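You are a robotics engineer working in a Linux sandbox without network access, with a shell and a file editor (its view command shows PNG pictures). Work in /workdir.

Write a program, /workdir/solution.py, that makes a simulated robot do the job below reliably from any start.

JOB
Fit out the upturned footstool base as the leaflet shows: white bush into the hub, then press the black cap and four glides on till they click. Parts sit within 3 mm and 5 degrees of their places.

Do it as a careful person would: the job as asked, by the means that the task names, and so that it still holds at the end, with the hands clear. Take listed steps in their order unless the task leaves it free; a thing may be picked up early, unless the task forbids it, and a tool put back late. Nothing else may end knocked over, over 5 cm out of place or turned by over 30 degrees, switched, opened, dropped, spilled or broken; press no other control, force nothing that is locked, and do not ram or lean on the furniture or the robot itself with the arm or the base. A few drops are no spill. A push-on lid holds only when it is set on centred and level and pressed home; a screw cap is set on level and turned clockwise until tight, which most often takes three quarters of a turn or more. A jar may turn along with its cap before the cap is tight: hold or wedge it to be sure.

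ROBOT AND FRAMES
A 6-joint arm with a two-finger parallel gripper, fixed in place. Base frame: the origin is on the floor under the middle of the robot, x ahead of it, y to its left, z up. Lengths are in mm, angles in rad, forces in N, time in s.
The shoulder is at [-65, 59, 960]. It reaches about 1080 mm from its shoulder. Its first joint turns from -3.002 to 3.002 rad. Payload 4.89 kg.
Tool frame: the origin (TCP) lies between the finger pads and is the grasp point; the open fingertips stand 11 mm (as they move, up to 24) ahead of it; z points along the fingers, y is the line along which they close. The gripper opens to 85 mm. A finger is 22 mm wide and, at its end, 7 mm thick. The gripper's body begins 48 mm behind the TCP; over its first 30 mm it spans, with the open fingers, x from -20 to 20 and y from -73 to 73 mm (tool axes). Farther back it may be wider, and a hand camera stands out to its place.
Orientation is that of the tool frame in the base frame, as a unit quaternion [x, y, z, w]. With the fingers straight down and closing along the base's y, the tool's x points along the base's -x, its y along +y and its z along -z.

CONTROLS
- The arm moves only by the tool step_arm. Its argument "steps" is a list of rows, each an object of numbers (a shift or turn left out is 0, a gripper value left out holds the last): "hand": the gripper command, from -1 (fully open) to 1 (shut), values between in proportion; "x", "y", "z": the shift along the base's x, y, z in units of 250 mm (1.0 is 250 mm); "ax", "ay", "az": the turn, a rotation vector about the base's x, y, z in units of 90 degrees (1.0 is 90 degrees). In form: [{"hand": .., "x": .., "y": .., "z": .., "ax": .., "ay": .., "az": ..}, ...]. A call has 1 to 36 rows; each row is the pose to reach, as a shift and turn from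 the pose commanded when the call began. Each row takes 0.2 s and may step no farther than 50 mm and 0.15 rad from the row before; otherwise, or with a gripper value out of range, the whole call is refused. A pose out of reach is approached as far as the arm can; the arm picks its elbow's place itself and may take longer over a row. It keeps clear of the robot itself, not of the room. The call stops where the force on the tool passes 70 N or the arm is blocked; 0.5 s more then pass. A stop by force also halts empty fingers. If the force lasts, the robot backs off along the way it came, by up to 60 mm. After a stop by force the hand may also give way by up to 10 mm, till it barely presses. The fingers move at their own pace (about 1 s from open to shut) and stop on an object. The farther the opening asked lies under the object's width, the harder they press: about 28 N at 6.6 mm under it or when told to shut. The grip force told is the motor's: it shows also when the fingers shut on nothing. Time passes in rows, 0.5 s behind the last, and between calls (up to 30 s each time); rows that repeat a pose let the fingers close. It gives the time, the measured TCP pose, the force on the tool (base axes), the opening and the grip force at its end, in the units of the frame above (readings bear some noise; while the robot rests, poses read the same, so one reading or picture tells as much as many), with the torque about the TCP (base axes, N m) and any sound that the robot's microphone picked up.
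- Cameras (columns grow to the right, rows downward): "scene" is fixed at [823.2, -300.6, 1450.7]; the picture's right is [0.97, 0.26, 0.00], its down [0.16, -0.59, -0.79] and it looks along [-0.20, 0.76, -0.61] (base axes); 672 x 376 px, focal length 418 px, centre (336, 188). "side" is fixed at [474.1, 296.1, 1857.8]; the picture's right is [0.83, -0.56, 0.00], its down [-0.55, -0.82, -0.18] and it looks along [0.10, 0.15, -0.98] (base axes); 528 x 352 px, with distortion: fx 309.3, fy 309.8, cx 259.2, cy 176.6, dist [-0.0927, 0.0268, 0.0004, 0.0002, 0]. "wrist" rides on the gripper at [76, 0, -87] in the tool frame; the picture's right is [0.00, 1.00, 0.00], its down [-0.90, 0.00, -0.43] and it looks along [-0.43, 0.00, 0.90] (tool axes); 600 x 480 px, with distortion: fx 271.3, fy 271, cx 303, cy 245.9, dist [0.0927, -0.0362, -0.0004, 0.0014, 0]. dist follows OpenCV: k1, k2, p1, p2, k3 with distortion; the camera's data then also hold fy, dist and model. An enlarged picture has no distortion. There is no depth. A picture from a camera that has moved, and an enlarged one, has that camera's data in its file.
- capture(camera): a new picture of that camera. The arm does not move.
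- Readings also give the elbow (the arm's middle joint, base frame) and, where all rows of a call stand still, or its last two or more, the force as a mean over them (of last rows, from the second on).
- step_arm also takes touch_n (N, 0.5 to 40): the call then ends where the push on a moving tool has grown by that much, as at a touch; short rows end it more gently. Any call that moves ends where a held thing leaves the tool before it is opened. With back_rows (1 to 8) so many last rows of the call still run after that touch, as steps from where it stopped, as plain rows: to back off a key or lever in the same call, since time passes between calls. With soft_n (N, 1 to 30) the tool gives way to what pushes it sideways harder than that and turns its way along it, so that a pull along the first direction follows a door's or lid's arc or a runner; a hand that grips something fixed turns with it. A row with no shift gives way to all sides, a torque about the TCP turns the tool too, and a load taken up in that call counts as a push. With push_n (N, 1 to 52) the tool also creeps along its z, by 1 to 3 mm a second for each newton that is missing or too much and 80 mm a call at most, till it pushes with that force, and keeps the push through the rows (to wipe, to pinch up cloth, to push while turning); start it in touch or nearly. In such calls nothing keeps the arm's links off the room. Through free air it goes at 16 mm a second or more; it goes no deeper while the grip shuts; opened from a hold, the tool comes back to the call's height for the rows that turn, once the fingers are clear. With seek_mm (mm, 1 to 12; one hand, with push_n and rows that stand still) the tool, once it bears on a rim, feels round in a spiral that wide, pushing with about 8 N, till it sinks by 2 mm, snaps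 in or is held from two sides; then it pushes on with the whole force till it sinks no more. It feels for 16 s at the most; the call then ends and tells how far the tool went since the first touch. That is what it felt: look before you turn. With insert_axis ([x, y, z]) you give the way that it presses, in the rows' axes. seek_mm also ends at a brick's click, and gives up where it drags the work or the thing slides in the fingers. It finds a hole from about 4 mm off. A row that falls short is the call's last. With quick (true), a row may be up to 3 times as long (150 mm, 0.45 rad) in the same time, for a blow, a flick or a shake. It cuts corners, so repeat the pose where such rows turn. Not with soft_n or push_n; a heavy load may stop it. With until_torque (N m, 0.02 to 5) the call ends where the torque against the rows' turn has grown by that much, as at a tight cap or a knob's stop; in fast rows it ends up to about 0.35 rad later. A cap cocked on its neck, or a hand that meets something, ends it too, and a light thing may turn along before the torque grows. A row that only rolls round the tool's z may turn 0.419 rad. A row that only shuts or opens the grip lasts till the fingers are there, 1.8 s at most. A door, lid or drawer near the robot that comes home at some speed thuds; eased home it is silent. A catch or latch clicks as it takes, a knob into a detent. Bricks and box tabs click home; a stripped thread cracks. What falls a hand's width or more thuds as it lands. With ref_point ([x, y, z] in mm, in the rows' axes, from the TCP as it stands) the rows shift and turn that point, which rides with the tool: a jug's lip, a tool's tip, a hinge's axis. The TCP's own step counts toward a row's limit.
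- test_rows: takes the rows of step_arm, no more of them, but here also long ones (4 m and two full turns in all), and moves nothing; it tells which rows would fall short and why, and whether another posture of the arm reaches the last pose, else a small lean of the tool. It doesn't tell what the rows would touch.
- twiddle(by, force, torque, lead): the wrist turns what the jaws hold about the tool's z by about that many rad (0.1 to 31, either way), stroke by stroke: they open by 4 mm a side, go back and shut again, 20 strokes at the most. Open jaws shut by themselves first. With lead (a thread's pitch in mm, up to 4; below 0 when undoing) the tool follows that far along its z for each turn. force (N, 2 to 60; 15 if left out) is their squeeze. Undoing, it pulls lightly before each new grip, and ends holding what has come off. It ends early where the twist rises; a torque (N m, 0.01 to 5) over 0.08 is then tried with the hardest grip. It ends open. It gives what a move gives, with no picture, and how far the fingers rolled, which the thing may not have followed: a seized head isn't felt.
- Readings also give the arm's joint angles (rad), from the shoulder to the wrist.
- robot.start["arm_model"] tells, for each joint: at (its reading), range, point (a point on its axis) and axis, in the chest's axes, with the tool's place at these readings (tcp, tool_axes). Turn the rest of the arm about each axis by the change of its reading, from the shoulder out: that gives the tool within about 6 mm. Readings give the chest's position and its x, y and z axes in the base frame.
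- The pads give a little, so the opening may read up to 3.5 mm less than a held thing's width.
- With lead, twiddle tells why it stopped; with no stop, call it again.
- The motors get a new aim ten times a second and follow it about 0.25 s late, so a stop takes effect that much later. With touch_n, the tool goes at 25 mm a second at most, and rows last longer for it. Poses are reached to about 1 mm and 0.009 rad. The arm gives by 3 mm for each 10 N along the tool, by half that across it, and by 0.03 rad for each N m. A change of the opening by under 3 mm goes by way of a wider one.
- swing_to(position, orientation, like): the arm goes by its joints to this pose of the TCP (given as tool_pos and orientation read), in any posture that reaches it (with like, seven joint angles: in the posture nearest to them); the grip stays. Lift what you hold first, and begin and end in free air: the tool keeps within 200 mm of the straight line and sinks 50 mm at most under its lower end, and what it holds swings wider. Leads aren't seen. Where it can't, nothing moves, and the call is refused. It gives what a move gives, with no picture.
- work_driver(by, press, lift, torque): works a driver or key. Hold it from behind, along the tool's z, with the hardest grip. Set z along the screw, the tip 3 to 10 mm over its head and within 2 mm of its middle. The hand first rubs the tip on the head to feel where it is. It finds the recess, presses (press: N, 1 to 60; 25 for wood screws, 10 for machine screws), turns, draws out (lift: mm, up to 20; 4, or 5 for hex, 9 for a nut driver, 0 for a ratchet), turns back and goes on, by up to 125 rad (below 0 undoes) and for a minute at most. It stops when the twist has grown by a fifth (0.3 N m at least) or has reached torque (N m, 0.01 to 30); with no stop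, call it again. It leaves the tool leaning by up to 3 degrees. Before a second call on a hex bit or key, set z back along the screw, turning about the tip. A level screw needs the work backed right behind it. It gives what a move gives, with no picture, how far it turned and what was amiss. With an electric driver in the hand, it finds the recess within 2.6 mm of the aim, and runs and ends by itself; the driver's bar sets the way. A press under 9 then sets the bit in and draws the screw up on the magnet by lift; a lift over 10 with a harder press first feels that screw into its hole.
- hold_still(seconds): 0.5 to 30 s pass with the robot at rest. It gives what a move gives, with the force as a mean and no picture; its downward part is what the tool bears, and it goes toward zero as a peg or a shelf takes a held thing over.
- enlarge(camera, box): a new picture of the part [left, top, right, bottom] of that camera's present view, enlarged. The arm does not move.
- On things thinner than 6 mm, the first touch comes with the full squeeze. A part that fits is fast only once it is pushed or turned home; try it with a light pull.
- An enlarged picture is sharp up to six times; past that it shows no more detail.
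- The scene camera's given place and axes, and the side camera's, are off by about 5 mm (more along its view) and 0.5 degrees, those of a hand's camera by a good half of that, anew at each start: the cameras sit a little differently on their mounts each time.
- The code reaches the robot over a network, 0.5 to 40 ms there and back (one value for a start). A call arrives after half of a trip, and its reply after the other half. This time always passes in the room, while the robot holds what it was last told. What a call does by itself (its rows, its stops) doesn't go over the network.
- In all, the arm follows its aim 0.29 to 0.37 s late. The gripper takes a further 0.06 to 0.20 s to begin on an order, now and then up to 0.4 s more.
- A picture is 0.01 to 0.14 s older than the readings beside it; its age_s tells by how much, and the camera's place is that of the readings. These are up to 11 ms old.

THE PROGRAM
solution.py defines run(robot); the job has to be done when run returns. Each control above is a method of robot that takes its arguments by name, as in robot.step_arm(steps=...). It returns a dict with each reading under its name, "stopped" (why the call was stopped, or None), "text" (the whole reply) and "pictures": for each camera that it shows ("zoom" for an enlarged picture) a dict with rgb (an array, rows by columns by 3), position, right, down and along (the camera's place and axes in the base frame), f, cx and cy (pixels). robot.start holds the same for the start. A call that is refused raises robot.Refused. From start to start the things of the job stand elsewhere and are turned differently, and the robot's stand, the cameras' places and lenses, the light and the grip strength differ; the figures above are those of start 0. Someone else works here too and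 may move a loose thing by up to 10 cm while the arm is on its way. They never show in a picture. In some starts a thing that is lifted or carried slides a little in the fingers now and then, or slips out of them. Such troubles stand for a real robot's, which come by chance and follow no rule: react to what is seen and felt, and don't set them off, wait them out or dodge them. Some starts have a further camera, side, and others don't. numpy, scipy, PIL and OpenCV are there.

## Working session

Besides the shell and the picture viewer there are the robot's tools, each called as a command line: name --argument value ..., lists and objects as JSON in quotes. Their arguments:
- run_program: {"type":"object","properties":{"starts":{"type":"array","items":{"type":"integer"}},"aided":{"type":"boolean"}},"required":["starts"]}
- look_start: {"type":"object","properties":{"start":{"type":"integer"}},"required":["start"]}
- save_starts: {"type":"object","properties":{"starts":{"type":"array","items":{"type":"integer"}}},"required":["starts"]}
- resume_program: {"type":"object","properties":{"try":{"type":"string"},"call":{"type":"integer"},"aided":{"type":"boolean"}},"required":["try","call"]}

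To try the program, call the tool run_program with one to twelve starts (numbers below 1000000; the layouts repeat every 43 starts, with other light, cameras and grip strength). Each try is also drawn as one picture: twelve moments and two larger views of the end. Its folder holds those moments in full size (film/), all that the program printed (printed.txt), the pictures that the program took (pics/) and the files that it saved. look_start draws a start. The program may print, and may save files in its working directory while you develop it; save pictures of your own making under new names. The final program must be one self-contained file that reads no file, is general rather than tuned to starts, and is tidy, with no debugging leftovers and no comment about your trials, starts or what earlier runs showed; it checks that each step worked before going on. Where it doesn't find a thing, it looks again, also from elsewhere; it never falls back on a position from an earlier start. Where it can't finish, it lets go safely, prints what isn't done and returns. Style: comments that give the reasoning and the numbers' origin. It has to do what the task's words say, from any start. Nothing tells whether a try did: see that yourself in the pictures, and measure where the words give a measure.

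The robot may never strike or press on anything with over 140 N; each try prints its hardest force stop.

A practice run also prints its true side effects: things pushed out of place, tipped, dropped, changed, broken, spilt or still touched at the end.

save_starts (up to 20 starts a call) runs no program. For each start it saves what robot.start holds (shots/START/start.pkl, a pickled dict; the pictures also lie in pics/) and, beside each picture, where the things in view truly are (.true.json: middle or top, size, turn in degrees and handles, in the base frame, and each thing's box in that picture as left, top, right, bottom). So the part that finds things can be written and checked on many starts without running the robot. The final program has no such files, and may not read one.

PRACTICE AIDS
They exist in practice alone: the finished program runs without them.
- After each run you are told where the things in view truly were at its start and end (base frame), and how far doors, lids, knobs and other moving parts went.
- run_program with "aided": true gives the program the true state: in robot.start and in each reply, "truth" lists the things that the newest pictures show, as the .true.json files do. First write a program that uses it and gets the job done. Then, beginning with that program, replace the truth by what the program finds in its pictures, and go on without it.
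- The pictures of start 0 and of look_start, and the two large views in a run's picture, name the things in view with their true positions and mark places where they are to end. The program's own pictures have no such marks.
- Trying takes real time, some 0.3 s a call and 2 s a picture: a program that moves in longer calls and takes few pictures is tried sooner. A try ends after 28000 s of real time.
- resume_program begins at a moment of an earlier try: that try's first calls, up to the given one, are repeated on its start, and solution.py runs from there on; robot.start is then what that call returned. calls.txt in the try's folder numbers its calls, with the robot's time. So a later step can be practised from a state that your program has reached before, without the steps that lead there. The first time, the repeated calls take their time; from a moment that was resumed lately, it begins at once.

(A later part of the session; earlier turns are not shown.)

```bash
cd /workdir; cat dev/p9*.py
```

```text
# ------------------------------------------------------------------------------------------------------------- the job

OVERVIEW = 440.0          # from this height the wrist camera shows the whole board, and the hand clears the leaflet
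HUB_GRIP_DEPTH = 24.0     # how far down the hub the fingertips go, which keeps them over the spokes
BASE_LIFT = 13.0          # the base weighs 17 N, under which the arm and the pads give by about half of this
PRESS_FORCES = (14, 24, 36)          # the parts click at about 10 N; the harder pushes are for one that binds
HOME_TOLERANCE = 2.5      # in height, as felt by the fingertips: the calibration's error and the pads' give
TRIES = 25                # for each part; turning one upright takes up to three of them


class Job:
    def __init__(self, robot):
        self.arm = Arm(robot)
        self.eye = Eye(self.arm)
        self.site = self.pilot = self.scout = self.base_home = None
        self.planners = ()        # one that keeps a safe distance, and one for tight corners
        self.failed_grips = []    # (where, attitude)
        self.clicks = 0           # how many had been heard before the present part met its seat

    # -- getting to know the workplace

    def _board_guesses(self):
        """Where the board may lie: where a fixed camera shows green, and failing that anywhere around the robot."""
        for name, picture in self.arm.robot.start["pictures"].items():
            if name != "wrist":
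                green = green_points(View(picture), UP * USUAL_BENCH_HEIGHT, 1300, 5.0)
                if len(green) > 800:
                    yield green.mean(axis=0)
        for azimuth in (0, 0.6, 1.2, 1.8, -0.6, -1.2, -1.8):
            yield self.arm.root * [1, 1, 0] + 650 * heading(azimuth) + UP * USUAL_BENCH_HEIGHT

    def _find_site(self):
        """Looks down on the board from high above, and finds the base on it."""
        arm = self.arm
        arm.move([*arm.p[:2], max(arm.p[2], USUAL_BENCH_HEIGHT + OVERVIEW - 60)])
        for near in self._board_guesses():
            for _ in range(3):
                if not arm.move(*overhead(arm, near, OVERVIEW, arm.root - near)):
                    raise Trouble("the arm was stopped on its way to the board")
                view = self.eye.whole()
                try:
                    site = Site(view, near, arm.root)
                    site.base = find_base(view, site.origin, 110)
                    if site.base is not None:
                        return site
                except Setback:
                    pass
                green = green_points(view, near, 600, 4.0)
                if len(green) < 300:
                    break
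                near = green.mean(axis=0)
        raise Trouble("the board with the base on it was not found")

    def _seat_pictures(self, poses):
        """Close pictures of the seats from over the hub; poses holds (turn of the hand, height, lean)."""
        views, base = [], self.site.base
        for azimuth, height, lean in poses:
            self.pilot.travel(*overhead(self.arm, base.seat(4), height, turn(UP * azimuth) @ (self.arm.root - base.centre), lean))
            whole = self.eye.whole()
            views += [self.eye.close(base.seat(k), 90) for k in range(5) if whole.shows(SOCKET.rim_points(base.seat(k), UP)).all()]
        return views

    def set_up(self):
        for twist in (0.0, 0.5, -0.5):
            self.site = self._find_site()
            self.pilot = Pilot(self.arm, self.site)
            poses = ((twist, 260, 0), (1.9 + twist, 110, 0), (twist - 1.9, 110, 0), (twist, 150, 0.45))
            calibrated = calibrate(self._seat_pictures(poses), self.site.base)
            if calibrated is not None:
                break
        else:
            raise Trouble("the base's sockets could not be measured")
        # With the camera's mount and the board's height known, the board's place comes out to a millimetre or two.
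        self.eye.mount, base = calibrated
        self.pilot.travel(*overhead(self.arm, base.centre, OVERVIEW, -self.site.axes[1]))
        self.site = Site(self.eye.whole(), base.centre, self.arm.root)
        self.site.base = self.base_home = base
        self.pilot = Pilot(self.arm, self.site)
        self.scout = Scout(self.eye, self.pilot)
        self.planners = Planner(self.pilot, least_room=1.5), Planner(self.pilot, least_room=0.2)
        dbg('site', self.site.origin, self.site.axes[0], np.array(self.site.leaflet)); dsite(self.site)  #D
        self.scout.search(self.site.at(-300, -50))

    def _find_base_again(self):
        """Checks the base's place from above. This is coarser than the calibration, so small differences do not count."""
        known = self.site.base
        for camera_side in (-self.site.axes[1], self.site.axes[0], -self.site.axes[0]):
            self.pilot.travel(*overhead(self.arm, known.centre, OVERVIEW, camera_side))
            found = find_base(self.eye.whole(), known.centre, 130)
            if found is not None:
                twist = (found.yaw - known.yaw + np.pi / 4) % (np.pi / 2) - np.pi / 4          # the sockets keep their numbers
                dbg('base again', found.centre, found.centre - known.centre, np.degrees(twist))  #D
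                if np.linalg.norm(found.centre - known.centre) > 3 or abs(twist) > 0.03:
                    self.site.base = Base(found.centre, known.yaw + twist)
                return
        raise Trouble("the base was not found again")

    # -- moving the base, for a part that has rolled where the hand has no room

    def _carry_base(self, way):
        """Takes the base by its hub and carries it, just clear of the board, through poses (place, rotation).

        Returns False, with nothing moved, if that is out of the arm's reach.
        """
        arm, base = self.arm, self.site.base
        hold = UP * (HUB_HEIGHT - HUB_GRIP_DEPTH + fingertip(2 * HUB.radius))
        p = base.centre + hold
        between_spokes = [attitude(heading(base.yaw + k * np.pi / 4)) for k in (1, 3, 5, 7)]
        for R in sorted(between_spokes, key=lambda R: abs(arm.roll(p, R))):
            poses = [(place + Q @ hold + BASE_LIFT * UP, Q @ R) for place, Q in [(base.centre, np.eye(3))] + way]
            if all(arm.reaches(*pose) for pose in poses + [(p + 50 * UP, R)]):
                break
        else:
            return False
        arm.grip(2 * HUB.radius + 20)
        self.pilot.travel(p + 50 * UP, R)
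        if arm.move(p, shift=5, touch_n=6):
            arm.grip(2 * HUB.radius - 12)
            passed = poses[:1] if arm.move(*poses[0], shift=2) else []
            for pose in poses[1:] if passed else ():
                if not (arm.holding and arm.move(*pose, shift=8, touch_n=10)):
                    dbg(' carried stop', len(passed), arm.force, arm.width, str(arm.reply['stopped'])[:50])  #D
                    for earlier in passed[::-1] if arm.holding else ():          # it has met something: the same way back
                        arm.move(*earlier, shift=8)
                    break
                passed.append(pose)
            if arm.holding:
                arm.move([*arm.aim_p[:2], p[2] - 1], shift=2)
            self.site.base = base._replace(centre=base.centre + (arm.p - p) * [1, 1, 0])
            arm.grip(2 * HUB.radius + 20)
        self._back_off(50)
        self._find_base_again()
        return True

    def _make_room(self, part):
        """Shifts the base away from a part, keeping its middle well within the board. Returns whether it could."""
        site = self.site

        def worth(place):
            return np.linalg.norm(part.centre - place) - 0.4 * np.linalg.norm(place - site.base.centre)

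        for place in sorted((site.at(u, v) for u in range(-120, 121, 20) for v in range(-100, 81, 20)), key=worth, reverse=True):
            if worth(place) > worth(site.base.centre) + 15 and site.base_can_go(place) and self._carry_base([(place, np.eye(3))]):
                dbg('ROOM', site.local(part.centre), site.local(place))  #D
                self._look_again(part, part.centre)
                return True
        return False

    def _tip_off(self, part):
        """Tips a part off the base's plate onto the board, and stands the base where it was. Returns whether it could."""
        site, base = self.site, self.site.base
        edge = max(base.yaw + np.pi / 4 * np.array([1, 3, 5, 7]), key=lambda azimuth: heading(azimuth) @ (part.centre - base.centre))
        back = np.arctan2(site.axes[1][1], site.axes[1][0])
        # The part is to go sideways or a little to the back, where it cannot roll off the bench.
        for azimuth in back + np.radians([70, -70, 90, -90, 110, -110]):
            side, twist = heading(azimuth), turn(UP * (azimuth - edge))
            # 60 mm out, the part lands beyond the sweep of the plate's corners. It begins to slide at about 35 degrees.
            pivot = base.centre + (60 + PLATE_HALF) * side
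            tilts = [turn(np.cross(UP, side) * tilt) for tilt in np.radians(np.linspace(0, 44, 12))]
            out = [(base.centre, twist)] + [(pivot - tilt @ side * PLATE_HALF, tilt @ twist) for tilt in tilts]
            in_the_way = [other for other in site.loose if not site.on_plate(other)
                          and min(np.linalg.norm(other.centre - place) for place, _ in out[:2]) < 140]
            if not in_the_way and self._carry_base(out + out[::-1] + [(base.centre, np.eye(3))]):
                dbg('TIP', part.centre - base.centre, np.degrees(angle_between(part.axis, UP)), np.degrees(azimuth - back))  #D
                self._look_again(part, pivot + 15 * side + 10 * UP)
                return True
        return False

    def put_base_back(self):
        """Returns whether the base stands as it stood at first."""
        def in_place():
            return np.linalg.norm(self.site.base.centre - home.centre) < 10 and abs(self.site.base.yaw - home.yaw) < 0.1

        home = self.base_home
        for _ in range(3):
            if not in_place() and self.site.base_can_go(home.centre):
                self._carry_base([(home.centre, turn(UP * (home.yaw - self.site.base.yaw)))])
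        return in_place()

    # -- picking up

    def _back_off(self, distance):
        """Draws the open fingers back along themselves."""
        self.arm.move(self.arm.aim_p - distance * self.arm.aim_R[:, 2], shift=15)

    def _choose(self, kind, seats):
        """A loose part of a kind and the grip to take it with; near parts and square, roomy grips come first."""
        if not any(part.kind is kind for part in self.site.loose):
            self.scout.search(self.arm.p)
        parts = sorted((part for part in self.site.loose if part.kind is kind), key=lambda part: np.linalg.norm(part.centre - self.arm.p))
        if not parts:
            raise Trouble(f"a {kind.name} was not found")
        wary, tight = self.planners
        plans = [(wary, square_grips, LAST_RESORT), (tight, square_grips, LAST_RESORT)]
        plans += product((wary, tight), (square_grips, skew_grips), [np.inf])
        for (planner, grips, limit), part in product(plans, parts):
            tried = self._tried_on(part)
            grip = planner.grip(part, grips(part), seats, tried, limit) if len(tried) < 5 else None
            if grip is not None:
                return part, grip
        if not any(self._tip_off(part) if self.site.on_plate(part) else self._make_room(part) for part in parts):
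            raise Trouble(f"the hand cannot get at a {kind.name}")
        raise Setback(f"a {kind.name} lay in a corner")

    def _tried_on(self, part):
        return [R for where, R in self.failed_grips if np.linalg.norm(where - part.centre) < 5]

    def _look_for(self, spot):
        """Measures what lies at a spot now, and searches outward from there if nothing does."""
        if not self.scout.examine(spot):
            self.scout.search(spot)

    def _look_again(self, part, spot):
        """Forgets what is known of a part, and looks for it at the spot where it should be now."""
        self.site.loose = [other for other in self.site.loose if other is not part]
        self.failed_grips = []
        self._look_for(spot)

    def _still_there(self, part):
        view = self.eye.close(part.centre, 4.5 * part.kind.shape.radius)
        view.screen(self.site.base.balls())
        fit = fit_shape([view], part.kind.shape, part.centre, part.axis, (3, 3, FIXED, FIXED, FIXED, FIXED),
                        frame_about(unit(part.centre - view.position)))
        dbg(' pre', view.no, fit.share, fit.centre - part.centre, dtruth(view, fit))  #D
        return fit.share > 0.4 and np.linalg.norm(fit.centre - part.centre) < 2.5

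    def _take(self, grip):
        """Goes in along the fingers by touch, grips and lifts. Returns whether the part came up in the fingers."""
        arm, (p, R, _, held) = self.arm, grip
        if not (arm.move(p - 10 * R[:, 2], shift=8, touch_n=8) and arm.trim(p - 10 * R[:, 2])):
            return False
        reached = arm.move(p, shift=3, touch_n=6) or np.linalg.norm(arm.p - p) < 2
        dbg(' at', reached, (arm.p - p) @ R, arm.force, str(arm.reply['stopped'])[:30])  #D
        if not reached:
            return False
        held = held._replace(centre=held.centre + (p - arm.p) @ R * [1, 0, 1])          # the fingers will centre it
        arm.grip(0)
        dbg(' grip', arm.width, arm.force, arm.reply['grasp_force'])  #D
        if not arm.holding:
            return False
        lifted = [(p + height * UP, R) for height in (8, 16, 24, 32)]
        straight_up = self.pilot.clearances(lifted, arm.width, held=held).min() > 2
        if not arm.move(p + 32 * (UP if straight_up else -R[:, 2]), shift=4, touch_n=10) or not arm.holding:
            dbg(' lift', (arm.p - p), arm.width, arm.force, str(arm.reply['stopped'])[:60])  #D
            return False
        self.pilot.held = held
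        return True

    def pick(self, kind, seats):
        arm = self.arm
        part, grip = self._choose(kind, seats)
        dbg('PICK', kind.name, part.centre, 'tilt', np.degrees(angle_between(part.axis, UP)), 'lean', np.degrees(angle_between(grip.R[:, 2], -UP)), 'cam', grip.R[2, 0], 'held', grip.held.centre, grip.held.axis, grip.opening)  #D
        arm.grip(grip.opening)
        self.pilot.travel(grip.p - STAND_OFF * grip.R[:, 2], grip.R)
        # In a corner the part may be hidden from here. Once it has been found in the same place again, touch will do.
        there = self._still_there(part) or self._tried_on(part)
        self.site.loose = [other for other in self.site.loose if other is not part]
        if not (there and self._take(grip)):
            self.failed_grips.append((part.centre, grip.R))
            arm.grip(grip.opening)
            arm.move(grip.p - STAND_OFF * grip.R[:, 2], shift=15)
            self._look_for(part.centre)
            raise Setback(f"the {kind.name} was not gripped" if there else f"the {kind.name} is not where it was")

    def look_in_hand(self):
        """Measures the held part anew, as it may have slid or swung. The pads keep its axis across their line."""
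        arm, kind = self.arm, self.pilot.held.kind
        near = in_world(self.pilot.held, arm.p, arm.aim_R)
        view = self.eye.close(near.centre, 4.5 * kind.shape.radius)

        def best_fit(axes, swing):
            starts = [near[1:]] + scan(view, kind.shape, axes, near.centre, 10, 3, unit(view.position - near.centre))
            return max((fit_shape([view], kind.shape, *start, (3, 1, 3, FIXED, swing, FIXED), arm.aim_R) for start in starts),
                       key=lambda fit: fit.merit)

        # A squat part's outline hardly changes as it swings, so a swing is believed only if it fits clearly better.
        fit = best_fit([near.axis], FIXED)
        swung = best_fit([turn(arm.aim_R[:, 1] * swing) @ near.axis for swing in np.radians(np.arange(-60, 61, 7.5))], 0.2)
        dbg(' swung', swung.share, np.degrees(angle_between(swung.axis, near.axis)))  #D
        if swung.share > fit.share + 0.2 and fit.share < 0.65:
            fit = swung
        dbg(' hand', view.no, fit.share, 'moved', (fit.centre - near.centre) @ arm.aim_R, np.degrees(angle_between(fit.axis, near.axis)), 'tilt', np.degrees(angle_between(fit.axis, UP)), dtruth(view, fit))  #D
        # The pads give by up to 3.5 mm; a part that is askew or pinched by its stem reads otherwise.
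        if fit.share < 0.4 or not -3.5 < arm.width - 2 * kind.shape.radius < 1.5:
            raise Setback(f"the {kind.name} does not sit squarely in the fingers")
        self.pilot.held = in_tool(Part(kind, fit.centre, fit.axis), arm.p, arm.aim_R)

    def _let_go(self):
        self.pilot.held = None
        self.arm.grip(self.arm.width + LETTING_GO + 1)          # 1 mm for the pads' give
        self._back_off(STAND_OFF - 10)

    # -- setting down and seating

    def put_down(self):
        """Sets the held part down on an open spot, nearer to upright if that can be done. Returns where."""
        held, spots = self.pilot.held, self.planners[0].free_spots(None)
        placings = [placing for placing in (planner.putting_down(held, spots) for planner in self.planners) if placing]
        if not placings:
            raise Trouble(f"there is no place to set the {held.kind.name} down")
        placing = placings[0] if placings[0].cost < placings[-1].cost + 1.5 else placings[-1]
        p = placing.centre - placing.R @ held.centre
        dbg('PUT', placing.centre, 'tilt', np.degrees(angle_between(placing.R @ held.axis, UP)), 'lean', np.degrees(angle_between(placing.R[:, 2], -UP)))  #D
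        self.pilot.travel(p + 25 * UP, placing.R)
        self.arm.move(p - 0.5 * UP, shift=3, touch_n=3)
        dbg(' down', self.arm.p - p, self.arm.force, str(self.arm.reply['stopped'])[:30])  #D
        self._let_go()
        return placing.centre

    def _sight_seat(self, k, shape):
        """Where a seat is, as the camera sees it from the present pose."""
        seat = self.site.base.seat(k)
        view = self.eye.close(seat, 4.5 * shape.radius)
        fit = sight(view, shape, seat, 8)
        dbg(' seat', view.no, k, fit.share, fit.centre - seat)  #D
        if fit.share < 0.4:
            raise Setback("a seat is not where it was")
        return fit.centre

    def seat(self, placing):
        """Lines the held part up over its seat, lowers it in and lets go."""
        arm, kind, R = self.arm, self.pilot.held.kind, placing.R
        # Seat and part are measured with the hand in one attitude, so that the camera's own errors cancel.
        top = self.site.base.seat(placing.seat)
        self.pilot.travel(top + UP * kind.entry - R @ (self.pilot.held.centre + [8, 0, 45]), R)
        seat = self._sight_seat(placing.seat, {BUSH: HUB, CAP: BUSHED_HUB, GLIDE: SOCKET}[kind])
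        self.look_in_hand()
        for _ in range(4):
            R = righted(R, self.pilot.held)
            above = seat + UP * (kind.entry + 6)
            if angle_between(R[:, 2], -UP) > EASY_LEAN + 0.15 or not arm.reaches(above - R @ self.pilot.held.centre, R):
                raise Setback(f"the {kind.name} has swung in the fingers")
            self.pilot.travel(above - R @ self.pilot.held.centre, R)
            arm.trim(above - R @ self.pilot.held.centre)
            self.look_in_hand()
            part = in_world(self.pilot.held, arm.p, R)
            if np.linalg.norm((part.centre - above)[:2]) < 1.0 and angle_between(part.axis, UP) < 0.06:
                break
        goal, offset = seat + placing.centre - top, part.centre - arm.p
        # 4 mm in, the part stays put by itself.
        deep_enough = max(seat[2] + kind.entry - 4.0, goal[2] + 1.5) - offset[2]
        self.clicks = arm.clicks
        arm.move(goal - offset, shift=2, touch_n=5)
        dbg(' in', 'short', arm.p[2] - deep_enough, 'off', arm.p + offset - goal, arm.force, str(arm.reply['stopped'])[:30], arm.clicks)  #D
        if arm.holding and arm.p[2] > deep_enough:
            arm.rest(rows=3, push_n=9, seek_mm=3, insert_axis=[0, 0, -1])
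            dbg(' seek', 'short', arm.p[2] - deep_enough, 'off', arm.p + offset - goal, arm.force, arm.reply['stopped'], arm.clicks)  #D
        if not arm.holding or arm.p[2] > deep_enough:
            arm.move(above - offset, shift=5)
            raise Setback(f"the {kind.name} did not go in")
        self._let_go()
        return seat

    def press(self, kind, k, seat):
        """Feels for a part in a seat with the fingertips and presses it home."""
        arm, site = self.arm, self.site
        opening = 26 if kind is BUSH else 0           # on the bush's flange, 3 mm clear of the post on either side
        site.filled.append((kind, k))
        try:
            R, tip = self.planners[0].pressing(kind, k, opening)
            home = seat + UP * (kind.home + kind.shape.high) - R @ tip
            clear = home + UP * (kind.entry - kind.home + 15)
            arm.grip(opening)
            self.pilot.travel(clear, R)
        finally:
            site.filled.pop()
        touched = not arm.move(home - UP * (HOME_TOLERANCE + 1), shift=3, touch_n=4)
        dbg(' touch', arm.p - home, arm.force, str(arm.reply['stopped'])[:30], arm.clicks - self.clicks)  #D
        # A part that stands higher than this lies on its seat and not in it, and would only be shot away.
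        inside = touched and -HOME_TOLERANCE < arm.p[2] - home[2] < kind.entry - kind.home - 2
        for force in PRESS_FORCES if inside else ():
            arm.move(home - UP * force / 1.75, shift=2, touch_n=force)          # the arm gives by 0.3 mm for each newton
            dbg(' press', force, arm.p - home, arm.force, str(arm.reply['stopped'])[:30], arm.clicks - self.clicks)  #D
            height = arm.p[2] - home[2]
            if arm.clicks > self.clicks or (kind is BUSH and height < HOME_TOLERANCE):          # the bush has no click
                break
        arm.move(clear, shift=10)
        if not inside:
            self.scout.examine(seat + UP * kind.entry)
            raise Setback(f"no {kind.name} is in the seat")
        if arm.clicks == self.clicks and abs(height) > HOME_TOLERANCE:
            site.loose.append(Part(kind, seat + UP * (kind.home + height), UP))          # to be taken out again
            raise Setback(f"the {kind.name} did not go home")
        site.filled.append((kind, k))

    def _work_on(self, kind, seats, misses):
        """Takes a part one step on: into a seat, or else to a place where it can be gripped better."""
        arm, pilot = self.arm, self.pilot
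        if pilot.held is None:
            self.pick(kind, seats)
        placing = None
        if misses < 2 and abs(pilot.held.axis[1]) < 0.1:
            self.look_in_hand()
            placing = next(filter(None, (planner.seating(pilot.held, arm.p, seats) for planner in self.planners)), None)
        if placing is None:
            spot = self.put_down()
            if misses >= 2:
                self._find_base_again()
            self._look_for(spot)
        else:
            self.press(kind, placing.seat, self.seat(placing))

    def _after_loss(self, kind, seats):
        """A part that leaves the fingers over a seat may well have dropped into it."""
        self.pilot.held, self.clicks = None, self.arm.clicks
        for k in seats:
            if np.linalg.norm((self.site.base.seat(k) - self.arm.p)[:2]) < 40:
                self.press(kind, k, self.site.base.seat(k))

    def fit(self, kind, seats):
        """Brings one part of a kind into one of the seats that are still free."""
        seats = [k for k in seats if (kind, k) not in self.site.filled]
        misses = 0          # with the present grip; after two, the part is set down and gripped anew
        for _ in range(TRIES):
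            try:
                if self.pilot.held is not None and not self.arm.holding:
                    print(f"The {kind.name} has left the fingers.")
                    self._after_loss(kind, seats)
                else:
                    self._work_on(kind, seats, misses)
            except Setback as setback:
                print("Trying again:", setback)
                dbg('SETBACK', setback)  #D
            if any((kind, k) in self.site.filled for k in seats):
                return
            misses = misses + 1 if self.pilot.held is not None else 0
        raise Trouble(f"a {kind.name} could not be fitted")

    def leave(self):
        """Sets down what the hand still holds and takes the hand up, clear of the work."""
        if self.pilot is not None and self.pilot.held is not None and self.arm.holding:
            try:
                self.put_down()
            except Trouble:
                # Then straight down till the part is borne, or the fingertips are at the bench.
                self.arm.move([*self.arm.aim_p[:2], self.site.bench + fingertip(0)], shift=5, touch_n=3)
                self._let_go()
        self.arm.move(self.arm.aim_p + 100 * UP, touch_n=20)


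def run(robot):
    job = Job(robot)
    steps = [(BUSH, [4]), (CAP, [4])] + [(GLIDE, range(4))] * GLIDE.count          # in the leaflet's order
    try:
        job.set_up()
        while steps:
            job.fit(*steps[0])
            steps.pop(0)
            job.put_base_back()
        print("The bush, the cap and the four glides are fitted.")
    except (Trouble, robot.Refused) as trouble:
        print(f"Stopped: {trouble}. Not fitted: {', '.join(kind.name for kind, _ in steps)}.")
    job.leave()
```

```bash
cd /workdir; cat dev/p1*.py dev/p2*.py dev/p3*.py
```

```text
"""Fit out the upturned footstool base: bush into the hub, cap onto the post, four glides into the ring.

Every part and every seat is a solid of revolution with crisp rims, so all of them are found the same way: the
outline of a known profile is matched to the edges in enlarged pictures of the wrist camera. The base serves as the
target that calibrates that camera. A part that does not stand upright is turned in steps, by gripping it with the
hand leaning one way and setting it down with the hand leaning the other way.

Lengths are in mm and angles in rad. Sizes of the parts and the base were measured in calibrated pictures; those of
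the hand come from the robot's description.
"""
from collections import namedtuple
from functools import lru_cache
from itertools import product

import cv2
import numpy as np
from scipy import ndimage, optimize
from scipy.spatial.transform import Rotation

UP = np.array([0.0, 0.0, 1.0])


class Trouble(Exception):
    """The job cannot go on from here."""


class Setback(Trouble):
    """A step did not work out, but may at another try."""


def unit(v):
    v = np.asarray(v, float)
    return v / np.maximum(np.linalg.norm(v, axis=-1, keepdims=True), 1e-9)


def turn(rotvec):
    return Rotation.from_rotvec(rotvec).as_matrix()


def angle_between(a, b):
    return np.arccos(np.clip(np.sum(unit(a) * unit(b), axis=-1), -1, 1))


def heading(azimuth):
    return np.array([np.cos(azimuth), np.sin(azimuth), 0.0])


def leaning(tilt, azimuth):
    """The unit vector that leans from straight up by tilt, toward azimuth."""
    return UP * np.cos(tilt) + heading(azimuth) * np.sin(tilt)


def frame_about(axis):
    """A rotation matrix whose third column is axis."""
    side = unit(np.cross([0.0, 1.0, 0.0] if abs(axis[1]) < 0.9 else [1.0, 0.0, 0.0], axis))
    return np.column_stack([side, np.cross(axis, side), axis])


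def attitude(camera_side, pointing=-UP):
    """The tool's axes when the fingers point along pointing and the camera (tool x) is toward camera_side."""
    y = unit(np.cross(pointing, camera_side))
    return np.column_stack([np.cross(y, pointing), y, pointing])


# ------------------------------------------------------------------------------------------------------------ the arm

CAMERA_AT = np.array([76.3, 0.0, -86.5])                     # the wrist camera in the tool frame
CAMERA_AXES = np.array([[0, 1, 0], [-0.9026, 0, -0.4305], [-0.4305, 0, 0.9026]])    # its right, down and along
FULL_OPENING = 85.0
PAD_HALF_WIDTH = 11.0


def fingertip(opening):
    """How far the fingertips stand ahead of the TCP: each rides on a 57 mm link, from 24 (shut) to 11 (open)."""
    return 24.0 - 57.0 + np.sqrt(57.0 ** 2 - (opening / 2 - 5.0) ** 2)


def finger_boxes(opening):
    """The pads, their backings, the links and the palm, as (lowest corner, highest corner) in the tool frame."""
    y, z = opening / 2, fingertip(opening)
    one_side = [((-11, y, z - 38), (11, y + 7, z)), ((-9, y + 7, z - 38), (9, y + 15, z - 5)),
                ((-15, y, z - 55), (15, y + 24, z - 34)), ((-20, 0, -78), (20, max(y + 31, 63), z - 62))]
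    boxes = np.array(one_side, float)
    return np.concatenate([boxes, np.sort(boxes * [1, -1, 1], axis=1)])


class Arm:
    """Moves the tool along checked straight lines and keeps track of the pose that is commanded."""

    ROW_SHIFT, ROW_TURN = 40.0, 0.13      # a little under what a row may step (50 mm, 0.15 rad)

    def __init__(self, robot):
        self.robot = robot
        self.opening = FULL_OPENING       # the opening that is asked for
        self.settled, self.clicks = True, 0
        self._read(robot.start)
        self.aim_p, self.aim_R = self.p, self.R
        model = robot.start["arm_model"]
        at, axes = np.array(model["point"]), np.array(model["axis"])
        self.root = at[0] + robot.start["chest position"]
        self.offset = (at[5] - at[0]) @ axes[1]                    # of the wrist, sideways from the arm's plane
        self.wrist_link = abs((at[6] - at[5]) @ axes[5])
        self.hand_length = (model["tcp"] - at[5]) @ axes[6]
        self.upper_arm, self.forearm = (np.linalg.norm(np.cross(at[b] - at[a], axes[1])) for a, b in ((1, 3), (3, 4)))
        self.roll_limit = model["range"][6][1] - 0.12

    def _read(self, reply):
        self.reply = reply
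        self.p = np.array(reply["tool_pos"], float)
        self.R = Rotation.from_quat(reply["orientation"]).as_matrix()
        self.width = reply["grip_width"]
        self.force = np.array(reply.get("mean force", reply["force"]), float)
        self.clicks += "snap" in reply["text"] or "click" in reply["text"]

    @property
    def holding(self):
        """Whether something keeps the fingers from closing as far as they were told to."""
        return self.width > self.opening + 3

    def _wrist(self, p, pointing):
        """The wrist's centre, the shoulder's axis and the direction of the link that ends at the wrist's centre."""
        centre = p - self.hand_length * pointing
        out = centre - self.root
        swing = np.arctan2(out[1], out[0]) - np.arcsin(min(1.0, self.offset / np.hypot(out[0], out[1])))
        across = heading(swing + np.pi / 2)
        return centre, across, unit(np.cross(pointing, across))

    def roll(self, p, R):
        """The last joint's angle in this pose; it is 0 with the camera toward the robot."""
        link = self._wrist(p, R[:, 2])[2]
        return np.arctan2(link @ R[:, 1], -link @ R[:, 0])

    def rolled(self, p, pointing, roll):
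        return attitude(turn(pointing * roll) @ -self._wrist(p, pointing)[2], pointing)

    def slack(self, p, R):
        """How much farther the arm could stretch in this pose."""
        centre, across, link = self._wrist(p, R[:, 2])
        return self.upper_arm + self.forearm - np.linalg.norm(
            centre - self.wrist_link * link - self.offset * across - self.root)

    def reaches(self, p, R):
        """Whether the pose can be taken with the elbow still bent and the last joint off its stops."""
        return 10 < self.slack(p, R) < 520 and abs(self.roll(p, R)) < self.roll_limit

    def link_balls(self, p, R):
        """Balls (x, y, z, radius) around the wrist's housings and the lower half of the forearm."""
        centre, across, link = self._wrist(p, R[:, 2])
        knuckle = centre - self.wrist_link * link
        end = knuckle - self.offset * across
        span = min(np.linalg.norm(end - self.root), self.upper_arm + self.forearm - 1)
        bend = np.arccos((span ** 2 + self.forearm ** 2 - self.upper_arm ** 2) / (2 * span * self.forearm))
        back = turn(across * bend) @ unit(self.root - end)
        spots = [centre - 20 * R[:, 2], centre + 45 * R[:, 2], (centre + knuckle) / 2, knuckle - 15 * link,
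                 (knuckle + end) / 2, end - 15 * across, end + 70 * back, end + 140 * back, end + 210 * back]
        return np.column_stack([spots, [62, 50, 50, 62, 50, 62, 48, 48, 48]])

    def line(self, p, R, start=None, shift=ROW_SHIFT):
        """The poses on the straight way to (p, R). The last joint turns evenly, so it never crosses its stop."""
        p0, R0 = start or (self.aim_p, self.aim_R)
        roll0, roll1 = self.roll(p0, R0), self.roll(p, R)
        count = max(1, int(np.ceil(np.linalg.norm(p - p0) / shift)))
        while True:
            poses = [(p0, R0)]
            for t in np.arange(1, count + 1) / count:
                at = p0 + t * (p - p0)
                poses.append((at, self.rolled(at, unit(R0[:, 2] + t * (R[:, 2] - R0[:, 2])), roll0 + t * (roll1 - roll0))))
            steepest = max(Rotation.from_matrix(b[1] @ a[1].T).magnitude() for a, b in zip(poses, poses[1:]))
            if steepest <= self.ROW_TURN:
                return poses[1:]
            count = max(count + 1, int(count * steepest / self.ROW_TURN))

    def _step(self, poses, **options):
        """One call of step_arm. Returns whether it ran to its end."""
        rows = []
        for p, R in poses:
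            shift = (p - self.aim_p) / 250
            spin = Rotation.from_matrix(R @ self.aim_R.T).as_rotvec() / (np.pi / 2)
            values = [1 - 2 * self.opening / FULL_OPENING, *shift, *spin]
            rows.append(dict(zip(("hand", "x", "y", "z", "ax", "ay", "az"), map(float, values))))
        self._read(self.robot.step_arm(steps=rows, **options))
        self.settled = False
        if self.reply["stopped"] is None and not {"push_n", "soft_n"} & set(options):
            self.aim_p, self.aim_R = poses[-1]
            return True
        # A stopped or yielding call leaves the command where the tool is.
        self.aim_p = self.p
        self.aim_R = min((R for _, R in poses), key=lambda R: np.linalg.norm(R - self.R))
        if np.linalg.norm(self.aim_R - self.R) > 0.03:
            self.aim_R = self.R
        return self.reply["stopped"] is None

    def follow(self, poses, **options):
        """Runs through the poses, 20 rows a call so that no call turns by 180 degrees. False if it was stopped."""
        return all(self._step(poses[i:i + 20], **options) for i in range(0, len(poses), 20))

    def move(self, p, R=None, shift=ROW_SHIFT, **options):
        return self.follow(self.line(np.asarray(p, float), self.aim_R if R is None else R, shift=shift), **options)

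    def trim(self, p, R=None):
        """Moves to p in free air and corrects by the reading, since one move only lands within about 1 mm."""
        if not self.move(p, R):
            return False
        for _ in range(3):
            error = self.p - p
            if np.linalg.norm(error) < 0.7:
                break
            self.aim_p = self.aim_p + 0.7 * error
            self.move(p)
        return True

    def rest(self, rows=2, **options):
        return self._step([(self.aim_p, self.aim_R)] * rows, **options)

    def settle(self):
        """Lets the last of a move die away, since a picture is a little older than the readings beside it."""
        if not self.settled:
            self._read(self.robot.hold_still(seconds=0.5))
            self.settled = True

    def grip(self, opening):
        self.opening = float(np.clip(opening, 0, FULL_OPENING))
        return self.rest()


# ----------------------------------------------------------------------------------------------------------- pictures

class View:
    """A picture with its camera's pose. A view of the wrist camera also knows where the fingers are."""

    def __init__(self, picture, tcp=None, opening=None, mount=None):
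        self.rgb = picture["rgb"]
        self.size = np.array(self.rgb.shape[1::-1])
        self.smooth = cv2.GaussianBlur(self.rgb.astype(np.float32), (0, 0), 0.9)
        self.grain = np.median(np.linalg.norm(self.smooth[::3, 2:] - self.smooth[::3, :-2], axis=-1))   # over 2 px
        self.focal = np.array([picture["f"], picture.get("fy", picture["f"])], float)
        self.centre = np.array([picture["cx"], picture["cy"]], float) - 0.5     # pixel 0 spans 0 to 1
        self.dist = picture.get("dist")
        self.told_position = np.array(picture["position"], float)
        self.told_axes = unit([picture["right"], picture["down"], picture["along"]])
        self.tcp, self.opening = tcp, opening
        self.depths = None
        self.tool = self.told_axes.T @ CAMERA_AXES      # steadier than the orientation reading
        self.remount(np.zeros(6) if mount is None else mount)

    def remount(self, mount):
        """Applies the mounting error: a shift and a rotation vector, in the camera's axes."""
        self.position = self.told_position + mount[:3] @ self.told_axes
        self.axes = turn(mount[3:]).T @ self.told_axes

    def project(self, points):
        local = (points - self.position) @ self.axes.T
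        xy = local[..., :2] / np.maximum(local[..., 2:], 1.0)
        if self.dist is not None:
            r2 = np.minimum(np.sum(xy ** 2, axis=-1, keepdims=True), 2.5)
            xy = xy * (1 + self.dist[0] * r2 + self.dist[1] * r2 ** 2)
        return xy * self.focal + self.centre

    def pixels_per_mm(self, point):
        return self.focal[0] / ((point - self.position) @ self.axes[2])

    def screen(self, balls):
        """Takes note of balls (x, y, z, radius) that hide what lies behind them."""
        self.depths = np.full(self.rgb.shape[:2], np.inf, np.float32)
        depths = (balls[:, :3] - self.position) @ self.axes[2]
        for k in np.argsort(-depths)[:np.sum(depths > 30)]:
            middle = np.round(self.project(balls[k, :3])).astype(int)
            cv2.circle(self.depths, middle.tolist(), int((balls[k, 3] + 1) * self.focal[0] / depths[k]), float(depths[k]), -1)

    def shows(self, points):
        """Which points lie in the picture and not behind the hand or a screen."""
        uv = self.project(points)
        seen = np.all((uv > 2) & (uv < self.size - 3), axis=-1)
        if self.depths is not None:
            column, row = np.moveaxis(np.clip(uv, 0, self.size - 1).astype(int), -1, 0)
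            seen &= (points - self.position) @ self.axes[2] < self.depths[row, column]
        if self.tcp is not None:
            eye = ((self.position - self.tcp) @ self.tool).astype(np.float32)
            ray = ((points - self.position) @ self.tool).astype(np.float32)
            ray[np.abs(ray) < 1e-6] = 1e-6
            for low, high in finger_boxes(self.opening).astype(np.float32):
                a, b = (low - 0.5 - eye) / ray, (high + 0.5 - eye) / ray
                enter, leave = np.minimum(a, b).max(axis=-1), np.maximum(a, b).min(axis=-1)
                seen &= ~((enter < leave) & (enter < 1) & (leave > 0))
        return seen

    def colours(self, points):
        uv = self.project(points).astype(np.float32).reshape(-1, points.shape[-2], 2)
        out = cv2.remap(self.smooth, uv[..., 0], uv[..., 1], cv2.INTER_LINEAR, borderMode=cv2.BORDER_REPLICATE)
        return out.reshape(points.shape)


def plane_grid(centre, half, step, normal=UP):
    """Points on a plane through centre. On a level one, rows run along y and columns along x."""
    ticks = np.arange(-half, half, step)
    return np.stack(np.meshgrid(ticks, ticks), axis=-1) @ frame_about(normal)[:, :2].T + np.asarray(centre, float)


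class Eye:
    """The wrist camera, with its mounting error once that is known."""

    def __init__(self, arm):
        self.arm = arm
        self.mount = np.zeros(6)
        self.lens = arm.robot.start["pictures"]["wrist"]

    def whole(self):
        self.arm.settle()
        return self._view(self.arm.robot.capture(camera="wrist"), "wrist")

    def close(self, point, span):
        """An enlarged picture of span mm around point."""
        self.arm.settle()
        local = CAMERA_AXES @ ((point - self.arm.p) @ self.arm.R - CAMERA_AT)
        size = np.array(self.lens["rgb"].shape[1::-1])
        middle = local[:2] / local[2] * self.lens["f"] + [self.lens["cx"], self.lens["cy"]]
        half = size / 2 * np.clip(self.lens["f"] * span / local[2] / size[1], 1 / 6, 1)    # sharp up to six times
        middle = np.clip(middle, half, size - half)
        box = [int(round(v)) for v in (*(middle - half), *(middle + half))]
        return self._view(self.arm.robot.enlarge(camera="wrist", box=box), "zoom")

    def _view(self, reply, key):
        return View(reply["pictures"][key], self.arm.p, self.arm.width, self.mount)


# ------------------------------------------------------------------------------------------------ shapes and their fit

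# How a corner shows: only where it bounds the silhouette, as a change of shade that wanders with the light (good for
# finding a part but not for measuring it), or as a true edge from any side.
ROUND, SHADED, CRISP = 0, 1, 2


class Shape:
    """A solid of revolution. Its profile runs anticlockwise through corners: (radius, height, how it shows)."""

    def __init__(self, profile, spacing=1.5):
        corners = np.array(profile, float)
        r, h = corners[:, 0], corners[:, 1]
        self.corners = corners  #D
        self.radius, self.low, self.high = r.max(), h.min(), h.max()
        sides = np.roll(corners[:, :2], -1, axis=0) - corners[:, :2]
        normals = unit(sides[:, ::-1] * [1, -1])
        rims, walls, skin = [], [], []
        for k in range(len(corners)):
            for phi in np.linspace(0, 2 * np.pi, int(2 * np.pi * r[k] / spacing), endpoint=False):
                rims.append((r[k], h[k], phi, corners[k, 2], *normals[k - 1], *normals[k]))
            count = int(np.linalg.norm(sides[k]) / spacing)
            for t in (np.arange(count) + 0.5) / max(count, 1):
                at = corners[k, :2] + t * sides[k]
                if at[0] > 0:
                    skin += [(*at, phi, *normals[k]) for phi in np.arange(12) * np.pi / 6]
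                    if normals[k, 0] > 0.3:
                        walls.append((*at, *normals[k], *unit(sides[k])))
        self.rims, self.walls, self.skin = np.array(rims).T, np.array(walls).reshape(-1, 6).T, np.array(skin).T
        # The section as a bitmap of 0.1 mm cells, shrunk a little so that a ray may graze the surface.
        section = np.zeros((int((self.high - self.low) * 10) + 9, int(self.radius * 10) + 9), np.uint8)
        cv2.fillPoly(section, [np.round(np.column_stack([r, h - self.low + 0.4]) * 10).astype(np.int32)], 1)
        self.section = cv2.erode(section, np.ones((3, 3), np.uint8)).astype(bool)

    def _unhidden(self, points, eye):
        steps = np.array([0.7, 1.5, 3, 5, 7, 9.5, 12, 15, 18, 22, 26, 31])[:, None, None]
        x, y, z = np.moveaxis(points + steps * unit(eye - points), -1, 0)
        row = np.clip((z - self.low + 0.4) * 10 + 0.5, 0, self.section.shape[0] - 1).astype(int)
        column = np.minimum(np.hypot(x, y) * 10 + 0.5, self.section.shape[1] - 1).astype(int)
        return ~self.section[row, column].any(axis=0)

    def outline(self, centre, axis, camera, least=CRISP):
        """Points on the edges seen from camera, and for each the direction across the edge and the line of sight."""
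        frame = frame_about(axis)
        eye = (camera - centre) @ frame
        r, h, phi, shows, r0, h0, r1, h1 = self.rims
        cos, sin = np.cos(phi), np.sin(phi)
        out, up = eye[0] * cos + eye[1] * sin - r, eye[2] - h
        faces = (r0 * out + h0 * up > 0).astype(int) + (r1 * out + h1 * up > 0)      # how many face the camera
        keep = (faces == 1) | ((faces == 2) & (shows >= least))
        points = [np.column_stack([r * cos, r * sin, h])[keep]]
        tangents = [np.column_stack([-sin, cos, 0 * h])[keep]]
        # A wall shows two straight lines, where the line of sight grazes it.
        r, h, nr, nh, tr, th = self.walls
        reach = (r - nh * (eye[2] - h) / nr) / max(np.hypot(eye[0], eye[1]), 1e-6)
        keep = np.abs(reach) < 1
        for sign in (-1, 1):
            phi = np.arctan2(eye[1], eye[0]) + sign * np.arccos(np.clip(reach, -1, 1))
            cos, sin = np.cos(phi), np.sin(phi)
            points.append(np.column_stack([r * cos, r * sin, h])[keep])
            tangents.append(np.column_stack([tr * cos, tr * sin, th])[keep])
        points, tangents = np.concatenate(points), np.concatenate(tangents)
        keep = self._unhidden(points, eye)
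        points, tangents = points[keep], tangents[keep]
        return centre + points @ frame.T, unit(np.cross(points - eye, tangents)) @ frame.T

    def surface(self, centre, axis, camera):
        """Points on the faces seen from camera."""
        frame = frame_about(axis)
        eye = (camera - centre) @ frame
        r, h, phi, nr, nh = self.skin
        points = np.column_stack([r * np.cos(phi), r * np.sin(phi), h])
        normals = np.column_stack([nr * np.cos(phi), nr * np.sin(phi), nh])
        keep = (np.sum(normals * unit(eye - points), axis=1) > 0.3) & self._unhidden(points, eye)
        return centre + points[keep] @ frame.T

    def rim_points(self, centre, axis, every=5):
        """A sparse set of points on all the rims."""
        r, h, phi = self.rims[:3, ::every]
        return centre + np.column_stack([r * np.cos(phi), r * np.sin(phi), h]) @ frame_about(axis).T

    def drop(self, axis):
        """How far the shape reaches below its centre."""
        return np.max(self.rims[0] * np.hypot(axis[0], axis[1]) - self.rims[1] * axis[2])


def edge_field(view, grid, step):
    """The picture's edges on a grid, as complex numbers: twice the gradient's angle, with a length up to 1.

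    Doubling the angle makes light-to-dark and dark-to-light alike, and lets unrelated edges cancel in a sum.
    """
    colours = cv2.GaussianBlur(view.colours(grid), (0, 0), 0.7)
    dy, dx = np.gradient(colours, axis=(0, 1))
    field = np.mean((dx + 1j * dy) ** 2, axis=-1)
    seen = np.kron(view.shows(grid[::2, ::2]), np.ones((2, 2), bool))[:len(grid), :len(grid)]
    noise = np.median(np.abs(field[seen])) if seen.any() else 1.0
    return (seen * field / (np.abs(field) + 8 * noise + step ** 2)).astype(np.complex64)


def best_shift(field, grid, step, camera, points, normals, reach):
    """Slides an outline over an edge field by up to reach. Returns the summed agreement and the best shift."""
    corner = grid[0, 0]
    sides = unit([grid[0, 1] - corner, grid[1, 0] - corner])
    normal = np.cross(*sides)
    on_plane = camera + (points - camera) * ((corner - camera) @ normal / ((points - camera) @ normal))[:, None]
    cells = int(reach / step)
    column, row = np.clip(np.round((on_plane - corner) @ sides.T / step).astype(int), cells, len(grid) - cells - 1).T
    windows = np.lib.stride_tricks.sliding_window_view(field, (2 * cells + 1,) * 2)[row - cells, column - cells]
    phase = np.exp(-2j * np.arctan2(normals @ sides[1], normals @ sides[0])).astype(np.complex64)
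    agreement = np.einsum("k,kij->ij", phase, windows).real
    i, j = np.unravel_index(np.argmax(agreement), agreement.shape)
    return agreement[i, j], np.array([j - cells, i - cells]) * step @ sides


def measure_edges(view, points, normals, reach):
    """For the points of an outline that the view shows: how far off, along its normal, the picture's edge lies.

    Returns those points, their normals, the offsets and whether an edge was found within reach at all.
    """
    seen = view.shows(points)
    points, normals = points[seen], normals[seen]
    if len(points) == 0:
        return points, normals, np.zeros(0), np.zeros(0, bool)
    step = 0.5 / view.pixels_per_mm(points[0])
    count = int(reach / step) + 4
    ticks = np.arange(-count, count + 1) * step
    probes = points[:, None] + ticks[:, None] * normals[:, None]
    colours = view.colours(probes)
    slope = np.linalg.norm(colours[:, 4:] - colours[:, :-4], axis=-1)
    # An edge that crosses the outline also changes the colour along it, and does not count.
    along = 2 * step * unit(np.cross(normals, points - view.position))[:, None]
    drift = np.linalg.norm(view.colours(probes[:, 3:-3] + along) - view.colours(probes[:, 3:-3] - along), axis=-1)
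    before, here, after = slope[:, :-2], slope[:, 1:-1], slope[:, 2:]
    ticks = ticks[3:-3]
    peak = (here >= before) & (here > after) & (here > 1.0 + 2.5 * view.grain) & (drift < 0.45 * here)
    best = np.argmax(peak * np.sqrt(here) * np.exp(-0.8 * (ticks / reach) ** 2), axis=1)
    pick = np.arange(len(points)), best
    between = 0.5 * (before[pick] - after[pick]) / np.minimum(before[pick] - 2 * here[pick] + after[pick], -1e-6)
    return points, normals, ticks[best] + np.clip(between, -1, 1) * step, peak[pick]


def robust_step(jacobian, offsets, reach, spread):
    """A least-squares step that discounts far edges. spread is how far each unknown may be expected to move."""
    step = np.zeros(len(spread))
    for _ in range(4):
        weights = 1 / (1 + ((offsets - jacobian @ step) / (0.3 * reach)) ** 2)
        weighted = jacobian.T * weights
        step = np.linalg.solve(weighted @ jacobian + np.diag((reach / np.array(spread)) ** 2), weighted @ offsets)
    return step


def edge_hits(view, shape, centre, axis):
    """How many points of the outline lie on an edge of the picture, and how many should."""
    points, normals = shape.outline(centre, axis, view.position, SHADED)
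    found = measure_edges(view, points, normals, 0.35 + 0.5 / view.pixels_per_mm(centre))[3]
    return found.sum(), max(len(found), 0.4 * len(points), 1)


class Fit(namedtuple("Fit", "centre axis hits count")):
    """A fitted pose, with how much of its outline was found."""

    @property
    def share(self):
        return self.hits / self.count

    @property
    def merit(self):
        """A pose that explains many edges beats one that explains a few of them as well."""
        return self.hits - 0.5 * self.count


def fit_shape(views, shape, centre, axis, spread=(3, 3, 3, 0.2, 0.2, 0.2), frame=np.eye(3), reach=2.5):
    """Pulls a shape's pose onto the edges in the views. spread holds shifts and turns in the axes of frame."""
    finest = 0.3 + 0.8 / views[0].pixels_per_mm(centre)
    for reach in np.geomspace(reach, finest, 8):
        rows, offsets = [], []
        for view in views:
            points, normals, offset, found = measure_edges(view, *shape.outline(centre, axis, view.position), reach)
            rows.append(np.hstack([normals @ frame, np.cross(points - centre, normals) @ frame])[found])
            offsets.append(offset[found])
        step = robust_step(np.concatenate(rows), np.concatenate(offsets), reach, spread)
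        centre, axis = centre + frame @ step[:3], turn(frame @ step[3:]) @ axis
    return Fit(centre, axis, *np.sum([edge_hits(view, shape, centre, axis) for view in views], axis=0))


FIXED = 1e-4      # the spread of an unknown that is not to move


def sight(view, shape, near, reach):
    """Finds an upright shape of known height within reach of a point."""
    grid = plane_grid(near, shape.radius + reach + 16, 0.5)
    outline = shape.outline(near, UP, view.position)
    _, shift = best_shift(edge_field(view, grid, 0.5), grid, 0.5, view.position, *outline, reach)
    # The fit may move along the line of sight, so that a small error of scale does not spoil it.
    frame = frame_about(unit(near + shift - view.position))
    fit = fit_shape([view], shape, near + shift, UP, (3, 3, 20, FIXED, FIXED, FIXED), frame, reach=1.2)
    ray = fit.centre - view.position
    return fit._replace(centre=view.position + ray * (near[2] - view.position[2]) / ray[2])
```

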